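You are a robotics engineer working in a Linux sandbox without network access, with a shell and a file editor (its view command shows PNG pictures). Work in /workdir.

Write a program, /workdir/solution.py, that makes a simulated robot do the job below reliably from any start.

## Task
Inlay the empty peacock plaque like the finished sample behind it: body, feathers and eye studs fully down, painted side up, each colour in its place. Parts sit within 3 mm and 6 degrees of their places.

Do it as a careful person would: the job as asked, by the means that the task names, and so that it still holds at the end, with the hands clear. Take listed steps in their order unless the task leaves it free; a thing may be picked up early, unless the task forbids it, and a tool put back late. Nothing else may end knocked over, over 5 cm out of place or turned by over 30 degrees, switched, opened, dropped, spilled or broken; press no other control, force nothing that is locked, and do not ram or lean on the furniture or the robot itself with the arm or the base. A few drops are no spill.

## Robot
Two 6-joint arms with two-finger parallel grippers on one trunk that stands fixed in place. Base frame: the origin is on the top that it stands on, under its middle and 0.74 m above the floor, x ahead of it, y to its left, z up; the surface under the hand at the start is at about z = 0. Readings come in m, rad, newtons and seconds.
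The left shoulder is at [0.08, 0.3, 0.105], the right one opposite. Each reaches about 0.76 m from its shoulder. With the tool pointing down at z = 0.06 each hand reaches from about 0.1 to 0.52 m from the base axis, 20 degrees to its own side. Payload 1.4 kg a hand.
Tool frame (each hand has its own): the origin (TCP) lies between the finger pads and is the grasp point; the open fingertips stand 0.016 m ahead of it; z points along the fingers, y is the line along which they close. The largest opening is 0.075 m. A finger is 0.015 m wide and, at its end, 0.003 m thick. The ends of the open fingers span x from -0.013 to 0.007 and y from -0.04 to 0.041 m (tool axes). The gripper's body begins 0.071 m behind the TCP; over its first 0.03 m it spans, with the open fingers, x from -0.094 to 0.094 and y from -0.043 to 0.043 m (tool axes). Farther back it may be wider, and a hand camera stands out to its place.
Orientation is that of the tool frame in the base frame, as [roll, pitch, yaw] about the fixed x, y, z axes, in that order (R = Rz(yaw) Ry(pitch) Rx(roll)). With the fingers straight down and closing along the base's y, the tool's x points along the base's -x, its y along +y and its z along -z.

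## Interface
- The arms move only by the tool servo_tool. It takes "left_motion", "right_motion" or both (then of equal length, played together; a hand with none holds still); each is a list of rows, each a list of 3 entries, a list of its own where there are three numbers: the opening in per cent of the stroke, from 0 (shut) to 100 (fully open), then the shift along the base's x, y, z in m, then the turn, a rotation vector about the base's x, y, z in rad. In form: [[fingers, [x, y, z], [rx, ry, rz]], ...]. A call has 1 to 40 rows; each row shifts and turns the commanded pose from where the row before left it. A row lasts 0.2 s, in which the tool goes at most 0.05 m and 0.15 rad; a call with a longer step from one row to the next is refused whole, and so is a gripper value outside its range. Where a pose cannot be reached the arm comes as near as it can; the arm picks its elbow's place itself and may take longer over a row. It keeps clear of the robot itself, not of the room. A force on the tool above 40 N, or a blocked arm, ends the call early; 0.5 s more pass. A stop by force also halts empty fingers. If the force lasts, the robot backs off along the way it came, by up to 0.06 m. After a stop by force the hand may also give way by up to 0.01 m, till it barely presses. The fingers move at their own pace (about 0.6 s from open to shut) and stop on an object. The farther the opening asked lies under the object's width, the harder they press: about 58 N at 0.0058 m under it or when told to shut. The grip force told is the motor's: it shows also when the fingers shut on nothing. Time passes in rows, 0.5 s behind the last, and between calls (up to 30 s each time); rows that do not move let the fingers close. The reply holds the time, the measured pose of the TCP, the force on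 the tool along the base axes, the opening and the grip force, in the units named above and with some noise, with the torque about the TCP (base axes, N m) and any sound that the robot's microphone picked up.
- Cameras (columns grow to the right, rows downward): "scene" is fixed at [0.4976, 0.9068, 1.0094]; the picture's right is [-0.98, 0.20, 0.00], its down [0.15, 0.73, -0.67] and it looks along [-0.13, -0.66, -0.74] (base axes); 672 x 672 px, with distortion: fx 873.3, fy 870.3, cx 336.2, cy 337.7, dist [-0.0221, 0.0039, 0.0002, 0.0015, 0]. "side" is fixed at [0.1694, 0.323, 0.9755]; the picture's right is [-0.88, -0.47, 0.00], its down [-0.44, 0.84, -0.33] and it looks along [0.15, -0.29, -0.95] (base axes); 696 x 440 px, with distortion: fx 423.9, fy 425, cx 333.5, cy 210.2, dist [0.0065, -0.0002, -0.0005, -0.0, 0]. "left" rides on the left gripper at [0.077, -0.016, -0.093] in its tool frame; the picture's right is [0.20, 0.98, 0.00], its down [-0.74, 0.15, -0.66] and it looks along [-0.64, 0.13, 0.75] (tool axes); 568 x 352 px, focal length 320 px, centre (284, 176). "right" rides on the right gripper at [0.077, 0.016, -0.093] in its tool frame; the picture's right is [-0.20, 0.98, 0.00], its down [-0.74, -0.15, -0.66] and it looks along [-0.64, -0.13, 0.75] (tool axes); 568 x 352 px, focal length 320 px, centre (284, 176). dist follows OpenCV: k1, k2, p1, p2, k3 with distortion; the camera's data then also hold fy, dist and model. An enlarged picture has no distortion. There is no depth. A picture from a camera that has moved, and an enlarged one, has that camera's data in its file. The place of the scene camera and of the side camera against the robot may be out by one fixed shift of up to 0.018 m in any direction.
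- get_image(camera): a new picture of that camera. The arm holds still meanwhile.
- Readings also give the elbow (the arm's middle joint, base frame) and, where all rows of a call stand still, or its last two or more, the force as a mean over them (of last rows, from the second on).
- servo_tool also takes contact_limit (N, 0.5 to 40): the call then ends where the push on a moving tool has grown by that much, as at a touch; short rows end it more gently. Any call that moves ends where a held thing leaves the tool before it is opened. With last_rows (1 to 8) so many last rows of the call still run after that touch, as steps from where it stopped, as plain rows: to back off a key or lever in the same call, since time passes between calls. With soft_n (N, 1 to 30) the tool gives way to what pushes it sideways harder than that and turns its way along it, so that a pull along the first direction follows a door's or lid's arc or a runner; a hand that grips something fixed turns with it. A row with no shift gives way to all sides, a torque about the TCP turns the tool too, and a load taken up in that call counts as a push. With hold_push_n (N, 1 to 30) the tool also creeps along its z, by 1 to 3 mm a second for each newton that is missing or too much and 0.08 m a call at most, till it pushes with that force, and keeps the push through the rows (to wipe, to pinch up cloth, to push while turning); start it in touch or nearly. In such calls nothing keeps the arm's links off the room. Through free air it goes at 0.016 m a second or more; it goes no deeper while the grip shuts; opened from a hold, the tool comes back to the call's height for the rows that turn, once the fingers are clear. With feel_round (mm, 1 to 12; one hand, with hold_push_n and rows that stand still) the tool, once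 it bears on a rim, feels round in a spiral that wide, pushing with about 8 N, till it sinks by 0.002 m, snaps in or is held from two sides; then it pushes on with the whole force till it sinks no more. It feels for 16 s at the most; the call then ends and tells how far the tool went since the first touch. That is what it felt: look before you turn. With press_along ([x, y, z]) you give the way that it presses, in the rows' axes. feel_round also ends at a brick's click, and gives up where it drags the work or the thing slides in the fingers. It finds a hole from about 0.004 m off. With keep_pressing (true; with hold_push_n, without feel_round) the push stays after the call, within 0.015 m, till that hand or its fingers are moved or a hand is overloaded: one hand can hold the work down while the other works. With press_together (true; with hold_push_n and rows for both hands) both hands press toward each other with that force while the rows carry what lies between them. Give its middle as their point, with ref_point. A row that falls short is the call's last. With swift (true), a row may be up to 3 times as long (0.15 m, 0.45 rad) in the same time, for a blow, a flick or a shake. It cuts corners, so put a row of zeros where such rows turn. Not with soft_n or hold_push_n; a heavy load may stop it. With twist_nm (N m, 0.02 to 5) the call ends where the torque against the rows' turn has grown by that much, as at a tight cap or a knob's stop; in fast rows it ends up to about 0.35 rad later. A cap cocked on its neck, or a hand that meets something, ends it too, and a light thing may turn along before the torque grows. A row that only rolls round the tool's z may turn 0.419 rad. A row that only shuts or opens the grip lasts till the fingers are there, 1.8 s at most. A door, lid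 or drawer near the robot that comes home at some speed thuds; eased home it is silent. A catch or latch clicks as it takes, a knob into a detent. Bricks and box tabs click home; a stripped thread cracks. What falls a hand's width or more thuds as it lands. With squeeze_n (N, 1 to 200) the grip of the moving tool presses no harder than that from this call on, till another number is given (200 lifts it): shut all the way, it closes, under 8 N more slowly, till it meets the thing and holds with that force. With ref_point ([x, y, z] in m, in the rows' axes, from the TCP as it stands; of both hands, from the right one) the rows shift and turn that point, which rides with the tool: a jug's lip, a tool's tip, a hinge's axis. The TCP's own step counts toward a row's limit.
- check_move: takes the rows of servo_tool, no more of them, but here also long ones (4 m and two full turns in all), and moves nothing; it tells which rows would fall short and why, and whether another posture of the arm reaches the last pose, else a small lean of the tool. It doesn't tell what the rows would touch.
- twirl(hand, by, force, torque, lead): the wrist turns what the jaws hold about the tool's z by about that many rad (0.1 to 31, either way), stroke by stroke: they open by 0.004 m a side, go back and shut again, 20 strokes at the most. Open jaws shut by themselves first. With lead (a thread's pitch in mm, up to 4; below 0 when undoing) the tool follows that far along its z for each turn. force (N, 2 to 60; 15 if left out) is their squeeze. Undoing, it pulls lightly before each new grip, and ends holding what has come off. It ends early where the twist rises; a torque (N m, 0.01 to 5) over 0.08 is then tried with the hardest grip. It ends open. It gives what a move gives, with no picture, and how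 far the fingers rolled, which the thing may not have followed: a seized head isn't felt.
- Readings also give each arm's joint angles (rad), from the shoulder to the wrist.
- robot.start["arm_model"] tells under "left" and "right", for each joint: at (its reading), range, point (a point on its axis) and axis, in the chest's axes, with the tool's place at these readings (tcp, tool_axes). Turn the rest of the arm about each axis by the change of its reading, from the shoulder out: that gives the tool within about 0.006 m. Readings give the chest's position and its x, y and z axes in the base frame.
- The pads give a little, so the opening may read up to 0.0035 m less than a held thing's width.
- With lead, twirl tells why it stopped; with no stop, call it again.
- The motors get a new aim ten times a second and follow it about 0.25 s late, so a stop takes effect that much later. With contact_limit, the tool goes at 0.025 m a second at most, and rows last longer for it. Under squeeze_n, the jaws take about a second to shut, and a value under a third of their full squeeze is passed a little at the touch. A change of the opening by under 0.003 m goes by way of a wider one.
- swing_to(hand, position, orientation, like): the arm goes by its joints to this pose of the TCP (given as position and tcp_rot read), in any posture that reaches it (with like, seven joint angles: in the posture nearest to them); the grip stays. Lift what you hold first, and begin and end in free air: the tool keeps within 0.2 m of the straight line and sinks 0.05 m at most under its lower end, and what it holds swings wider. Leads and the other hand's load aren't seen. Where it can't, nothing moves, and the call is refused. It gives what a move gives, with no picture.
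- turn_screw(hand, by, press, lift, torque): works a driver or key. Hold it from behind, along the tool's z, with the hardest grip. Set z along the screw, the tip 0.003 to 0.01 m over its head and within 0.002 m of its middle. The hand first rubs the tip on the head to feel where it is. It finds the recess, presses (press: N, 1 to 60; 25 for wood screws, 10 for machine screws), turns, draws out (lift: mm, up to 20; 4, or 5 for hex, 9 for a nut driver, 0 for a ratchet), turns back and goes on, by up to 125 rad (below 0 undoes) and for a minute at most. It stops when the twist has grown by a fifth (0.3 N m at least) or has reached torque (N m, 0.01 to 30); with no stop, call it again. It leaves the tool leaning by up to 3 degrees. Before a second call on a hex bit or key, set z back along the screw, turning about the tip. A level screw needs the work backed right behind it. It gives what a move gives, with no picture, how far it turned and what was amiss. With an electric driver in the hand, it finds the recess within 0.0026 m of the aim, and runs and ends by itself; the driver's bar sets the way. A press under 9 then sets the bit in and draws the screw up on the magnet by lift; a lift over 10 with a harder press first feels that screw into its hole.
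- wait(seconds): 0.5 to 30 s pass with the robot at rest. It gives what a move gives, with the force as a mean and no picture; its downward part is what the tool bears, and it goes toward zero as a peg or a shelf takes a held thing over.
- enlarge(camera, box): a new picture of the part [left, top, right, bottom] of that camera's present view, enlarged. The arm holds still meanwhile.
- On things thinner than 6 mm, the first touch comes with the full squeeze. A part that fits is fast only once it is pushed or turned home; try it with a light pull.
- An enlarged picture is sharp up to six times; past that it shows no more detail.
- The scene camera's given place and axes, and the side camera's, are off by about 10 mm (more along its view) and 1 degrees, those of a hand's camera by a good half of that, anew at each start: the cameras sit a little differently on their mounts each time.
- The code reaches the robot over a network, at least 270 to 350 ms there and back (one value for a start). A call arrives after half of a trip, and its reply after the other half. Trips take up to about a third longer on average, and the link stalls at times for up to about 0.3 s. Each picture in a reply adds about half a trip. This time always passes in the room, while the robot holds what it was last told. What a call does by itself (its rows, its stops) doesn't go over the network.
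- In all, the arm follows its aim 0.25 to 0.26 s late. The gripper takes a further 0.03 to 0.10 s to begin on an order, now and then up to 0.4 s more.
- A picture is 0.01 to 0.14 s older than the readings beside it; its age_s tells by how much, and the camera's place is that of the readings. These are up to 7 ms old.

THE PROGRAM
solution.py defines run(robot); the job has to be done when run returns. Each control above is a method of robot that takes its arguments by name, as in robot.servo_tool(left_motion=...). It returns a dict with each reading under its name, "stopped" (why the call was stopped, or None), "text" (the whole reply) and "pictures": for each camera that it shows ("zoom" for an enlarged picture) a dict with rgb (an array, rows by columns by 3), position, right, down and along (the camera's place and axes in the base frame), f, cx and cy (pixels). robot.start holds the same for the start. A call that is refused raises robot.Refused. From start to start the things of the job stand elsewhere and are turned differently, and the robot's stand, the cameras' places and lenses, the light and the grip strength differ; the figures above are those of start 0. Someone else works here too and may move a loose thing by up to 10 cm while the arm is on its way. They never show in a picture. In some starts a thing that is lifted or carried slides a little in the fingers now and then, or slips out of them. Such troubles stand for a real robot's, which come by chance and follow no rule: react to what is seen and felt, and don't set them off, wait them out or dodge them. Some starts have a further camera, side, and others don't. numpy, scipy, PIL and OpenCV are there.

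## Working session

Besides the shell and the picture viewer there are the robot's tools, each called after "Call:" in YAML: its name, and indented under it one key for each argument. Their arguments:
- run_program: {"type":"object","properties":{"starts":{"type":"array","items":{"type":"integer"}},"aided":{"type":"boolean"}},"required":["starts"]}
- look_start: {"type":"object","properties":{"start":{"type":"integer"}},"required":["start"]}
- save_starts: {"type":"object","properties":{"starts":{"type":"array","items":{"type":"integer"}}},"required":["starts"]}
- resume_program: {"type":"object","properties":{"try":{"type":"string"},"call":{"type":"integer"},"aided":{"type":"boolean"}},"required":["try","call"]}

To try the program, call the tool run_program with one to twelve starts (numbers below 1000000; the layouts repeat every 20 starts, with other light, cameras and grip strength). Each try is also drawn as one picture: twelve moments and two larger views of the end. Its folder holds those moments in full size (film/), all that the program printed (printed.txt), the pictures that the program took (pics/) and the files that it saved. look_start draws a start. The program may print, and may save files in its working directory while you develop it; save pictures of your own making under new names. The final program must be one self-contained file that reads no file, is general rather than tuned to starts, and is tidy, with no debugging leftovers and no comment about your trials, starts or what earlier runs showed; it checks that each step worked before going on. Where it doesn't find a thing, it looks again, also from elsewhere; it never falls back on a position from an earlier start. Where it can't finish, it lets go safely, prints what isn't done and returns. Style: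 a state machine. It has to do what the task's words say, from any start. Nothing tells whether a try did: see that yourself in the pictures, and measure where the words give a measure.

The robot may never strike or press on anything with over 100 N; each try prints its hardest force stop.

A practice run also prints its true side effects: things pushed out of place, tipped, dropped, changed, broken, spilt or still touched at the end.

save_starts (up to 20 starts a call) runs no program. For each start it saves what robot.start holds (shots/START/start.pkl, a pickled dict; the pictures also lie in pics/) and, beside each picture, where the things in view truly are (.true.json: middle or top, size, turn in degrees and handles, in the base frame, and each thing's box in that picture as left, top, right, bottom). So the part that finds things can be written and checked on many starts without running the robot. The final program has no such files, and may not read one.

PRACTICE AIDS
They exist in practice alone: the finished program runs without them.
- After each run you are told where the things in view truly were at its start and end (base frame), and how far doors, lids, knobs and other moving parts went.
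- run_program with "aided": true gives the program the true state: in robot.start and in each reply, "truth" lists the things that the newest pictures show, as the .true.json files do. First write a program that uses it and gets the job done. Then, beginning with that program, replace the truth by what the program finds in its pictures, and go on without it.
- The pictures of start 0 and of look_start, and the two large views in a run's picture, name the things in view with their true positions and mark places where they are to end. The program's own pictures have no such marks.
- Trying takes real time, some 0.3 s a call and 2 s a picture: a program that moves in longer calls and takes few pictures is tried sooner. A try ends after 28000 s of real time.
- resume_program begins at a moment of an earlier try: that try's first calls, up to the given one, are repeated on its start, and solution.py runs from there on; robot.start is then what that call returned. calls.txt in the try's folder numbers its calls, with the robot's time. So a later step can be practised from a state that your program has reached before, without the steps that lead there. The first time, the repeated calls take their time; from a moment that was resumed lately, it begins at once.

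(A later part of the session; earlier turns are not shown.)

```bash
cd /workdir && wc -l src/*.py && cat src/h_job.py
```

```text
   262 src/a_geometry.py
    72 src/b_kinematics.py
   242 src/c_vision.py
   296 src/d_finding.py
   166 src/e_room.py
   141 src/f_arm.py
   327 src/g_planning.py
   682 src/h_job.py
  2188 total


# ------------------------------------------------------------------------------- the job

class State(Enum):
    FIND_PLAQUE = auto()
    CALIBRATE = auto()
    READ_SAMPLE = auto()
    SURVEY = auto()
    CHOOSE = auto()
    EXAMINE = auto()
    APPROACH = auto()
    DRAG = auto()
    UNHOOK = auto()
    GRIP = auto()
    CARRY = auto()
    SET_DOWN = auto()
    ALIGN = auto()
    INSERT = auto()
    RELEASE = auto()
    CHECK = auto()
    SEARCH = auto()
    RECOVER = auto()
    ABANDON = auto()
    INSPECT = auto()
    FINISH = auto()


@dataclass(eq=False)
class Seat:
    """A place in the plaque, the paint that belongs there, and for a stud the feather's seat."""

    name: str
    paint: str
    place: np.ndarray
    host: "Seat" = None
    part: Part = None

    @property
    def depth(self):
        return FEATHER.height if self.host else POCKET_DEPTH


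IN_HAND_SPREAD = np.array([2.5 * MM, 0.6 * MM, 2.5 * MM, 1.5 * DEG, 4 * DEG, 3 * DEG])     # in the tool's axes
SLIDING = np.array([2, 1, 2, 1, 2, 1])     # widens that in the ways in which a part can slide between the fingers
LANDMARK_SPREAD = np.array([3 * MM, 3 * MM, 2 * MM, 0.6 * DEG, 0.6 * DEG, 1.5 * DEG])
HOVER = 6 * MM             # of a part over its seat's rim, when it is lined up
OVERTRAVEL = 5 * MM        # of the command beyond the place where a part bears: a few newtons
HOLE_SPREAD = 26 * MM      # an opening that the fingers cannot reach within a feather's hole
MOST_SETBACKS, MOST_CHOICES = 40, 100


def wiggle(rows, radius):
    """Offsets along a widening and closing spiral with a slight twist, which let a part slide off a rim."""
    steps = np.arange(1, rows + 1)
    cos, sin, twist = np.cos(0.7 * steps), np.sin(0.7 * steps), np.sin(1.1 * steps) / 0.14
    size = radius * np.interp(steps / rows, [0, 0.75, 1], [0.4, 1, 0])
    return size[:, None] * np.c_[cos, sin, np.zeros((rows, 3)), twist]


class Job:
    """The state machine. Each state is a method that returns the next state."""

    def __init__(self, robot):
        self.arms = [Arm(robot, "left", 1), Arm(robot, "right", -1)]
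        self.arms[0].partner, self.arms[1].partner = self.arms[::-1]
        self.viewpoints = {arm: Viewpoints(arm) for arm in self.arms}
        self.visited = {arm: [] for arm in self.arms}
        self.room = Room(self.arms)
        self.plaque = shift(0.32, 0.08, PLAQUE_TOP)
        self.seats = []
        self.part = self.seat = self.transfer = None     # the step in hand
        self.in_hand = None                              # the held part's pose in the tool frame
        self.target = None                               # the seat's pose in the latest picture
        self.setbacks = self.choices = self.surveys = self.inspections = 0
        self.mishaps = 0                                 # setbacks since the part was gripped
        self.hooked = False                              # the fingers are in a feather's hole
        self.plaque_in_doubt = False

    def run(self):
        state = State.FIND_PLAQUE
        while state:
            state = self.step(state)

    def step(self, state):
        try:
            return getattr(self, state.name.lower())()
        except (Setback, ValueError, IndexError, cv2.error) as setback:     # the latter from a fit that breaks down
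            print(f"{state.name.lower()}: {setback}")
            self.setbacks += 1
            if isinstance(setback, Unreachable) and state in (State.APPROACH, State.DRAG, State.GRIP, State.CARRY):
                place = self.transfer.goal if state is State.CARRY else self.part.pose
                self.transfer.arm.refused.append(self.transfer.arm.joints(place @ self.transfer.grip))
            if state is State.FINISH:
                return None
            if self.seats and self.setbacks <= MOST_SETBACKS:
                return State.RECOVER
            if not self.seats and self.setbacks < 3:
                return State.FIND_PLAQUE
            return State.FINISH if self.in_hand is None else State.ABANDON

    # Helpers shared by the states.

    def park(self, arm):
        if np.abs(arm.posture - arm.parked).max() > 0.15:
            travel(self.room, arm, arm.parked)

    def use(self, arm):
        self.park(arm.partner)
        self.arm = arm

    def look_from(self, arm, merits, tried):
        """A view from the best of the arm's viewpoints not yet tried, or None."""
        self.use(arm)
        arm.opening = STROKE
        return arm.look() if self.viewpoints[arm].visit(self.room, merits, tried) else None

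    def looks_at(self, points, most, farthest):
        """New views from either arm that between them show the points, until all have been shown."""
        cover = {arm: self.viewpoints[arm].coverage(points, farthest) for arm in self.arms}
        unseen = np.ones(len(points), bool)
        for _ in range(most):
            merits = {arm: cover[arm][:, unseen].sum(1) * (1 if arm is self.arm else 0.6) for arm in cover}
            arm = max(merits, key=lambda arm: merits[arm].max(), default=None)
            if arm is None or merits[arm].max() <= 0.015 * len(points):
                return
            view = self.look_from(arm, merits[arm], self.visited[arm])
            if view is None:
                del cover[arm]
                continue
            unseen &= ~(view.sees(points) & (norm(points - view.eye, axis=1) < farthest + 0.03))
            yield view

    def screens(self, but=()):
        """Everything known that can hide a part."""
        face = self.plaque @ shift(0, 0, -POCKET_DEPTH)
        return [self.room.jig[0], (PLAQUE_FACE, face)] + self.room.sample + self.room.things(but)

    def observe(self, view, strays=()):
        """Bring the loose parts and the table's map up to date; look on the jig too for the stray paints."""
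        room = self.room
        for part in [part for part in room.parts if part.seat is None]:
            if is_gone(view, part, self.screens([part])):
                room.parts.remove(part)
        for paint in SHAPE_OF:
            for found in detect_parts(view, paint, self.screens()):
                self.enter(found)
        for paint in strays:
            known = [part.pose for part in room.parts if part.paint == paint]
            for found in detect_strays(view, paint, self.screens(), known, room.jig[0][1]):
                self.enter(found)
        room.clutter.take(view, self.screens())

    def enter(self, found):
        """Add a sighted part to those known, or improve what is known of it."""
        twins = [part for part in self.room.parts
                 if (part.shape is found.shape or not (part.seat or part.askew or found.askew))
                 and norm(part.middle - found.middle) < (0.03 if part.paint == found.paint else 0.018)]
        if not twins:
            self.room.parts.append(found)
        elif not any(twin.seat for twin in twins):
            twin = self.part if self.part in twins else twins[0]
            self.room.parts = [part for part in self.room.parts if part is twin or part not in twins]
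            alike = found.pose[:3, 2] @ twin.pose[:3, 2]
            if not found.oriented and abs(alike) > 0.7:
                found.pose, found.oriented = found.pose @ END_FOR_END if alike < 0 else found.pose, twin.oriented
            if not twin.askew and found.quality > 0.7 * twin.quality or found.oriented > twin.oriented:
                twin.paint, twin.pose, twin.quality, twin.oriented = found.paint, found.pose, found.quality, found.oriented

    def missing(self):
        """Paints of which fewer parts are known than the plaque needs."""
        return Counter(seat.paint for seat in self.seats) - Counter(part.paint for part in self.room.parts)

    def seat_pose(self, seat):
        return seat.host.part.pose if seat.host else self.plaque @ seat.place

    def vacate(self, seat):
        """Count the part in a seat as loose again, and with a feather its stud."""
        for other in self.seats:
            if other.part and seat in (other, other.host):
                other.part.askew, other.part.seat, other.part = True, None, None

    def sight_seat(self, view, seat, others):
        """The seat's pose as this view shows it: from the feather's edges, or those of the plaque and its inlay."""
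        inlay = [(part.shape, part.paint, part.pose, self.screens([part, self.part]) + others)
                 for part in self.room.parts if part.seat and (seat.host is None or part is seat.host.part)]
        if seat.host:
            (shape, paint, pose, others), place = inlay.pop(), shift()
        else:
            shape, paint, pose, place = PLAQUE, "cream", self.plaque, seat.place
            others = self.room.things([self.part]) + others
        for reach in (10, 24):
            fit = fit_pose([view], shape, paint, pose, LANDMARK_SPREAD * reach / 10, others, reach, inlay)
            if fit.good:
                return fit.pose @ place
        self.plaque_in_doubt = True
        raise Setback(f"the seat of {seat.name} is not recognised")

    def sight_loose(self, view):
        """Measure the part where it lies, about to be gripped; returns whether it is seen there."""
        part = self.part
        spread = resting_spread(part.shape, part.pose, 4 * MM, 5 * DEG, part.askew)
        fit = fit_pose([view], part.shape, part.paint, part.pose, spread, self.screens([part]), 10)
        if fit.good:
            part.pose = with_eye_on_top(view, part.paint, fit.pose)[0]
        return fit.good

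    def sight_held(self, view):
        """Measure how the part sits in the fingers, where it may have slid; returns its pose."""
        part = self.part
        spread, wide = [IN_HAND_SPREAD, SLIDING * IN_HAND_SPREAD] @ np.abs(np.kron(np.eye(2), self.in_hand[:3, :3]))
        if part.shape is STUD:
            spread[5] = wide[5] = 0.01 * DEG
        fit = fit_pose([view], part.shape, part.paint, view.tool @ self.in_hand, spread, (), 10)
        if not fit.good or fit.support < 0.7:
            slides = [shift(0, 0, z) @ turn("y", pitch) for z, pitch in zip(*grid([0, 6 * MM], np.arange(-2, 3) * 0.25))]
            fits = [fit_pose([view], part.shape, part.paint, view.tool @ slide @ self.in_hand, wide, (), 20)
                    for slide in slides]
            fit = max([fit] + fits, key=lambda fit: fit.good * fit.support * fit.count)
        if not fit.good:
            raise Setback("the part in the hand is not recognised")
        part.pose = with_eye_on_top(view, part.paint, fit.pose)[0]
        self.in_hand = inv(view.tool) @ part.pose
        return part.pose

    def closeup(self, pose):
        """A picture; for a stud at the pose, one enlarged on it and on the feather around it."""
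        corners = np.array(grid([-0.028, 0.028], [-0.028, 0.028], [-8 * MM, STUD.height])).T
        return self.arm.look(apply(pose, corners) if self.part.shape is STUD else None)

    def rise(self, height):
        """Lift the hand straight up by that much, as far as the arm allows."""
        arm = self.arm
        line = arm.joints(shift(0, 0, np.linspace(0, height, 12)) @ arm.pose)
        straight = np.logical_and.accumulate(arm.slack(line) > min(0.02, arm.slack(line[0]) - 0.005))
        goal = within_reach(arm, shift(0, 0, height) @ arm.pose)
        if straight.sum() > 1:
            arm.move_to(arm.tool(line[straight][-1]), pace=0.012)
        if not straight.all():
            arm.move_to(goal)

    def holding(self):
        return self.in_hand is not None and self.arm.gap > GRIP_WIDTH[self.part.shape] / 3

    # Getting to know the table.

    def find_plaque(self):
        ahead = np.array(grid(np.arange(0.22, 0.47, 0.04), np.arange(-0.12, 0.3, 0.04), [PLAQUE_TOP])).T
        for arm in self.arms:
            self.park(arm)
        for arm in self.arms:
            merits, tried = self.viewpoints[arm].coverage(ahead, 0.5).sum(1), []
            for _ in range(4):
                view = self.look_from(arm, merits, tried)
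                fit = view and find_plaque(view, self.plaque, 0.16)
                if fit and is_plaque(fit):
                    self.plaque = shift(*fit.pose[:2, 3], PLAQUE_TOP) @ turn("z", heading(fit.pose))
                    self.room.set_plaque(self.plaque)
                    return State.CALIBRATE
        raise Setback("the empty plaque is not found")

    def calibrate(self):
        sightings = []
        for arm in (self.arm, self.arm.partner):
            sightings += self.sight_plaque(arm)
        plaque, misses = calibrate(self.arms, sightings, {}, self.plaque)
        sightings = [sighting for sighting, miss in zip(sightings, misses) if miss < 12]
        views = {arm: [view for view, _ in sightings if view.arm is arm] for arm in self.arms}
        if min(map(len, views.values())) < 4:
            raise Setback("the views of the plaque disagree")
        fingers = {arm: fit_fingers(views[arm]) for arm in self.arms}
        self.plaque, _ = calibrate(self.arms, sightings, {a: fit for a, fit in fingers.items() if fit.good}, plaque)
        self.room.set_plaque(self.plaque)
        for arm in self.arms:
            tints = np.vstack([view.tints(view.paint("cream")) for view in views[arm]] + [CREAM / arm.white])
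            arm.white, arm.calibrated = CREAM / np.median(tints, 0), True
        return State.READ_SAMPLE

    def sight_plaque(self, arm):
        """Fits of the plaque from postures that differ as much as they can."""
        stock = self.viewpoints[arm]
        shown = stock.coverage(apply(self.plaque, PLAQUE.points[::20]), 0.42).mean(1)
        merits, sightings, tried = ramp(shown, 0.3 * shown.max(), 0.7 * shown.max()), [], []
        while len(sightings) < 6 and len(tried) < 14:
            novelty = np.min([norm((stock.postures - other) * [1.5, 1.5, 1.5, 1.5, 1.5, 1], axis=1)
                              for other in tried or [arm.parked]], 0)
            view = self.look_from(arm, merits * novelty, tried)
            if view is None:
                break
            fit = find_plaque(view, self.plaque, 0.05)
            if is_plaque(fit):
                sightings.append((view, view.relative(fit)))
        return sightings

    def read_sample(self):
        pose = self.plaque @ shift(0.28, 0.04) @ SAMPLE_STANCE
        votes = np.zeros((2, len(FEATHER_SEATS), 3))
        unread = np.ones(len(FEATHER_SEATS), bool)
        tried = {arm: [] for arm in self.arms}
        for arm in [self.arm] * 3 + [self.arm.partner] * 4 + [self.arm] * 3:
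            eyes = (pose @ FEATHER_SEATS @ shift(0, 0, STUD.height))[unread, :3, 3]
            points = np.vstack([apply(pose, PLAQUE_LOOPS[0]), np.repeat(eyes, 3, 0)])
            view = self.look_from(arm, self.viewpoints[arm].coverage(points, 0.5, pose[:3, 2]).sum(1), tried[arm])
< truncated lines 315-380 >
.../ norm(stock.cameras[:, :3, 3] - part.middle, axis=1)
        while not part.oriented and len(tried) < 4 and (view := self.look_from(arm, merits, tried)):
            self.observe(view)
        part.oriented = True
        return State.CHOOSE

    def approach(self):
        """Look at the part from just behind the grip."""
        arm, part = self.transfer.arm, self.part
        self.use(arm)
        planned = part.pose
        arm.opening = GRIP_WIDTH[part.shape] + 2 * PICK_SPARE
        travel(self.room, arm, arm.joints(within_reach(arm, planned @ self.transfer.grip @ shift(0, 0, -LOOK_HEIGHT))))
        view, part.quality = arm.look(), 0
        self.observe(view)
        if part not in self.room.parts or not self.sight_loose(view):
            print(f"the {part.paint} part is not where it was")
            return State.SEARCH
        if part.shape is STUD:
            part.pose = part.pose @ turn("z", heading(inv(part.pose) @ planned))
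        if norm(apply(part.pose, part.shape.corners) - apply(planned, part.shape.corners), axis=1).max() > 0.012:
            part.setbacks += 0.25
            return State.CHOOSE
        pose = part.pose @ self.transfer.grip
        path = np.vstack([arm.line_to(shift(0, 0, CLEAR_HEIGHT) @ pose), arm.joints(pose)])
        if (arm.slack(path) < 0).any() or tight(arm, path) and not arm.can_follow(path):
            arm.refused.append(arm.joints(planned @ self.transfer.grip))
            return State.CHOOSE
        return State.DRAG if self.transfer.kind == "drag" else State.GRIP

    def reach_down(self):
        arm, pose = self.arm, self.part.pose @ self.transfer.grip
        arm.move_to(shift(0, 0, CLEAR_HEIGHT) @ pose, 1.5 * MM)
        arm.follow(arm.line_to(pose), 6 * MM)
        if arm.pose[2, 3] - pose[2, 3] > 7.5 * MM:
            raise Setback("the fingers met something")
        arm.servo(arm.detour(0.7 * SHAKE))

    def drag(self):
        """Hold a feather by spreading the fingers in its hole, and pull it to where it can be gripped."""
        arm, part = self.arm, self.part
        pull = shift(*(self.transfer.goal - part.pose)[:2, 3])
        part.setbacks += 1
        arm.set_opening(0)
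        self.reach_down()
        arm.set_opening(HOLE_SPREAD)
        self.hooked = arm.gap < HOLE_SPREAD - 5 * MM
        if not self.hooked:
            raise Setback("the fingers missed the feather's hole")
        arm.follow(arm.line_to(pull @ arm.pose), 8 * MM)
        part.pose, part.quality = pull @ part.pose, 0
        return State.UNHOOK

    def unhook(self):
        """Draw the fingers out of the feather's hole; they open freely only once it is off them."""
        arm = self.arm
        down = arm.pose
        for _ in range(4):
            arm.servo(arm.bearing(down, -2 * MM))
            arm.set_opening(0)
            arm.follow(arm.line_to(down @ shift(0, 0, -CLEAR_HEIGHT)), 4 * MM, arm.detour(SHAKE))
            arm.set_opening(HOLE_SPREAD)
            if arm.gap > HOLE_SPREAD - 5 * MM:
                self.hooked = False
                self.rise(LOOK_HEIGHT)
                return State.SEARCH
        raise Setback("the feather sticks on the fingers")

    def grip(self):
        """Bring the fingers round the part, correct their place by a close look, and close them."""
        arm, part = self.arm, self.part
        self.reach_down()
        planned = part.pose
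        if self.sight_loose(self.closeup(planned)) and part.pose[:3, 2] @ planned[:3, 2] < 0:
            raise Setback("the stud is the other way up")
        pose = part.pose @ self.transfer.grip
        for share in (1, 0.7, 0.7):
            if norm(arm.pose[:3, 3] - pose[:3, 3]) > 2 * MM:
                arm.follow(arm.line_to(between(arm.pose, pose, share)), 6 * MM, arm.detour(0.7 * SHAKE))
        arm.set_opening(0)
        if abs(arm.gap - GRIP_WIDTH[part.shape] + 2 * MM) > 6 * MM:
            raise Setback("the fingers did not close on the part")
        self.in_hand, self.mishaps = inv(arm.pose) @ part.pose, 0
        self.in_hand[1, 3] = inv(self.transfer.grip)[1, 3]
        arm.move_to(shift(0, 0, CLEAR_HEIGHT) @ arm.pose, pace=0.008)
        return State.CARRY

    def carry(self):
        arm, transfer = self.arm, self.transfer
        hover = shift(0, 0, HOVER + 3 * MM + (self.seat.depth if transfer.kind == "seat" else 0)) @ transfer.goal
        path = carry_route(self.room, arm, self.part, self.in_hand, hover)
        arm.move_to(arm.tool(path[0]))
        arm.follow(path[1:], 0.025)
        arm.move_to(hover @ inv(self.in_hand), 2.5 * MM, 0.01)
        return State.ALIGN if transfer.kind == "seat" else State.SET_DOWN

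    def set_down(self):
        arm, part, transfer = self.arm, self.part, self.transfer
        if transfer.kind == "stage" and not self.mishaps:
            self.sight_held(self.closeup(arm.pose @ self.in_hand))
        down = transfer.goal @ inv(self.in_hand)
        arm.move_to(shift(0, 0, HOVER) @ down, 2 * MM, 0.01)
        arm.servo(arm.bearing(down, OVERTRAVEL + 2 * MM) + arm.still(1))
        self.let_go()
        part.pose, part.askew = transfer.goal, False
        if self.plaque_in_doubt:
            return State.INSPECT
        return State.CHOOSE if transfer.kind == "stage" else State.SEARCH

    def let_go(self):
        """Ease the pressure, open the fingers a little and lift them clear."""
        arm, part = self.arm, self.part
        part.pose, part.quality = arm.pose @ self.in_hand, 0
        arm.servo(arm.bearing(arm.pose, 1 * MM))
        arm.set_opening(arm.gap + 2 * (RELEASE_SPARE + 1 * MM))
        self.in_hand = None
        self.rise(LOOK_HEIGHT)

    def align(self):
        """Steer the part over its seat by what one picture shows of both."""
        arm, part, seat = self.arm, self.part, self.seat
        for _ in range(4):
            view = self.closeup(arm.pose @ self.in_hand)
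            held = self.sight_held(view)
            self.target = self.sight_seat(view, seat, [(part.shape, held)])
            if seat.host and (lean(self.target) > 3 * DEG or self.target[2, 3] > PLAQUE_TOP - 2.5 * MM):
                seat.host.part.pose = self.target
                self.vacate(seat.host)
                raise Setback(f"{seat.host.name} is not down in its seat")
            if part.shape is STUD:
                self.target = self.target @ turn("z", heading(inv(self.target) @ held))
            misses = apply(inv(self.target) @ held, part.shape.corners) - part.shape.corners - [0, 0, seat.depth + HOVER]
            if norm(misses[:, :2], axis=1).max() < 0.8 * MM and np.abs(misses[:, 2]).max() < 2.5 * MM:
                break
            hover = shift(0, 0, seat.depth + HOVER) @ self.target @ inv(self.in_hand)
            if lean(held) > 60 * DEG or self.room.clearance(arm, arm.joints(hover)[None], arm.gap, [part])[0] < 1 * MM:
                raise Setback("the part is held too far askew")
            arm.move_to(hover, 0.7 * MM, 5 * MM)
            if norm(misses, axis=1).max() < 4 * MM:
                break
        return State.INSERT

    def insert(self):
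        """Lower the part into its seat, wiggle it off the rim if need be, and press it home."""
        arm, depth = self.arm, self.seat.depth
        home = self.target @ inv(self.in_hand)
        fingertips = apply(inv(self.in_hand), np.reshape(finger_rings(arm.gap), (-1, 3)))[:, 2].min()
        proud = max(0, depth - fingertips)     # where the fingertips bear first, the part drops this much on release
        arm.follow(arm.line_to(shift(0, 0, depth) @ home), 2 * MM)
        arm.follow(arm.line_to(shift(0, 0, depth + 1 * MM) @ home), 1.5 * MM, arm.lift(-7 * MM, 1.5 * MM) + arm.still(1))
        radii = [8 * MM, 6 * MM]
        for _ in range(4):
            height = arm.pose[2, 3] - home[2, 3]
            if height < depth - 3.5 * MM:
                arm.servo(arm.bearing(shift(0, 0, -height) @ arm.pose, OVERTRAVEL) + arm.detour(wiggle(14, 3.5 * MM)))
                if arm.pose[2, 3] - home[2, 3] < proud + 2.5 * MM + depth / 8:
                    return State.RELEASE
            elif radii:
                arm.servo(arm.bearing(shift(0, 0, height) @ home, OVERTRAVEL) + arm.detour(wiggle(34, radii.pop())))
        arm.servo(arm.bearing(arm.pose, 0))
        arm.move_to(shift(0, 0, depth + HOVER) @ home, 2 * MM, 5 * MM)
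        self.part.setbacks += 0.25
        self.mishaps += 0.25
        if self.mishaps >= 1:
            raise Setback(f"the part does not go into the seat of {self.seat.name}")
        return State.ALIGN

    def release(self):
        self.let_go()
        return State.CHECK

    def check(self):
        """Make sure that the part lies fully down in its seat; else it counts as loose again."""
        part, seat = self.part, self.seat
        view = self.closeup(self.seat_pose(seat))
        target = self.sight_seat(view, seat, [(part.shape, part.pose)])
        if part.shape is STUD:
            target = target @ turn("z", heading(inv(target) @ part.pose))
        found = fit_in_seat(view, part, target, seat.depth, self.screens([part]))
        if found is None:
            print(f"the {part.paint} part is not seen in the seat of {seat.name}")
            return State.SEARCH
        fit, down = found
        part.pose, eye = with_eye_on_top(view, part.paint, fit.pose)
        if down and eye is not False:
            error = inv(target) @ fit.pose
            part.pose = self.seat_pose(seat) @ shift(*error[:2, 3]) @ turn("z", heading(error))
            part.seat, seat.part = seat, part
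        else:
            print(f"the {part.paint} part is not down in the seat of {seat.name}")
            part.askew = True
            part.setbacks += 1
        return State.CHOOSE

    # When something goes wrong.

    def search(self):
        """Look around the place where the part was last known to be."""
        part = self.part
        if part in self.room.parts:
            self.room.parts.remove(part)
        points = at_height(np.vstack([circle(radius, 12) for radius in (0.02, 0.06, 0.1, 0.13)]), 0.01)
        for view in self.looks_at(points + [*part.middle[:2], 0], 5, 0.38):
            self.observe(view, [part.paint])
            if part.paint not in self.missing():
                for found in self.room.parts:
                    if found.paint == part.paint and norm(found.middle - part.middle) < 0.02:
                        found.setbacks = part.setbacks + 0.5
                return State.CHOOSE
        return State.SURVEY

    def recover(self):
        """After a setback: put a held part on the table, or free the hand and look for the part."""
        arm, part = self.arm, self.part
        if part is not None:
            part.setbacks += 1
        arm.servo(arm.still(6))
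        if self.hooked:
            return State.UNHOOK
        if self.holding():
            self.mishaps += 1
            if self.mishaps > 3:
                return State.ABANDON
            self.transfer = plan_set_down(self.room, arm, part, self.in_hand)
            self.rise(CLEAR_HEIGHT)
            return State.CARRY if self.transfer else State.ABANDON
        if self.in_hand is not None:
            part.pose, self.in_hand = arm.pose @ self.in_hand, None
        if arm.pose[2, 3] < 0.1:
            arm.set_opening(arm.gap + 8 * MM)
            self.rise(LOOK_HEIGHT)
        if self.plaque_in_doubt:
            return State.INSPECT
        return State.CHOOSE if part is None or part.seat else State.SEARCH

    def abandon(self):
        """Lower a part that cannot be taken anywhere until it bears on something, and let it go."""
        arm = self.arm
        try:
            for _ in range(25):
                height = arm.pose[2, 3]
                arm.servo(arm.lift(-OVERTRAVEL))
                if height - arm.pose[2, 3] < 1 * MM:
                    break
        except Setback as setback:
            print(setback)
        self.part.pose, self.in_hand = arm.pose @ self.in_hand, None
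        arm.set_opening(arm.gap + 8 * MM)
        self.rise(LOOK_HEIGHT)
        return State.SEARCH if self.setbacks <= MOST_SETBACKS else State.FINISH

    # The end.

    def inspect(self):
        """Look the whole plaque over; go on if it has moved or a part has left its seat."""
        self.inspections += 1
        self.part = None
        filled = [seat for seat in self.seats if seat.part]
        doubted, self.plaque_in_doubt = self.plaque_in_doubt, False
        confirmed = set()
        for _ in range(4):
            points = [self.plaque @ seat.place for seat in self.seats if seat not in confirmed]
            points = np.vstack([apply(pose, at_height(circle(0.04, 6), 0.02)) for pose in points])
            for view in self.looks_at(points, 2, 0.3):
                if self.resight_plaque(view):
                    confirmed |= {seat for seat in filled if self.shows_seated(view, seat)}
            if confirmed.issuperset(filled):
                break
        faulty = [seat for seat in filled if seat not in confirmed]
        for seat in faulty:
            print(f"the {seat.paint} part is no longer seen in the seat of {seat.name}")
            self.vacate(seat)
        return State.CHOOSE if (doubted or faulty) and self.inspections < 5 else State.FINISH

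    def resight_plaque(self, view):
        """Find the plaque in a view, and follow it with its inlay if it has moved; returns whether it is seen."""
        inlay = [part for part in self.room.parts if part.seat]
        fit = fit_pose([view], PLAQUE, "cream", self.plaque, LANDMARK_SPREAD, self.room.things(), 14)
        if not fit.good:
            pose = find_plaque(view, self.plaque, 0.12).pose
            moved = [(part.shape, pose @ inv(self.plaque) @ part.pose) for part in inlay]
            fit = fit_pose([view], PLAQUE, "cream", pose, LANDMARK_SPREAD, moved, 10)
        if not fit.good or fit.count < 100:
            return False
        if norm(apply(fit.pose, PLAQUE_LOOPS[0]) - apply(self.plaque, PLAQUE_LOOPS[0]), axis=1).max() > 8 * MM:
            move = shift(*fit.pose[:2, 3], PLAQUE_TOP) @ turn("z", heading(fit.pose)) @ inv(self.plaque)
            for part in inlay:
                part.pose = move @ part.pose
            self.plaque = move @ self.plaque
            self.room.set_plaque(self.plaque)
        view.place(self.plaque @ inv(fit.pose) @ view.pose)
        return True

    def shows_seated(self, view, seat):
        part = seat.part
        if not view.sees(part.middle[None])[0]:
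            return False
        found = fit_in_seat(view, part, part.pose, seat.depth, self.screens([part]))
        return found is not None and found[1]

    def finish(self):
        for seat in self.seats:
            if seat.part is None:
                print(f"not done: the {seat.paint} part for {seat.name}")
        if not self.seats:
            print("not done: nothing is inlaid")
        for arm in self.arms:
            self.park(arm)
        return None


def run(robot):
    Job(robot).run()
```

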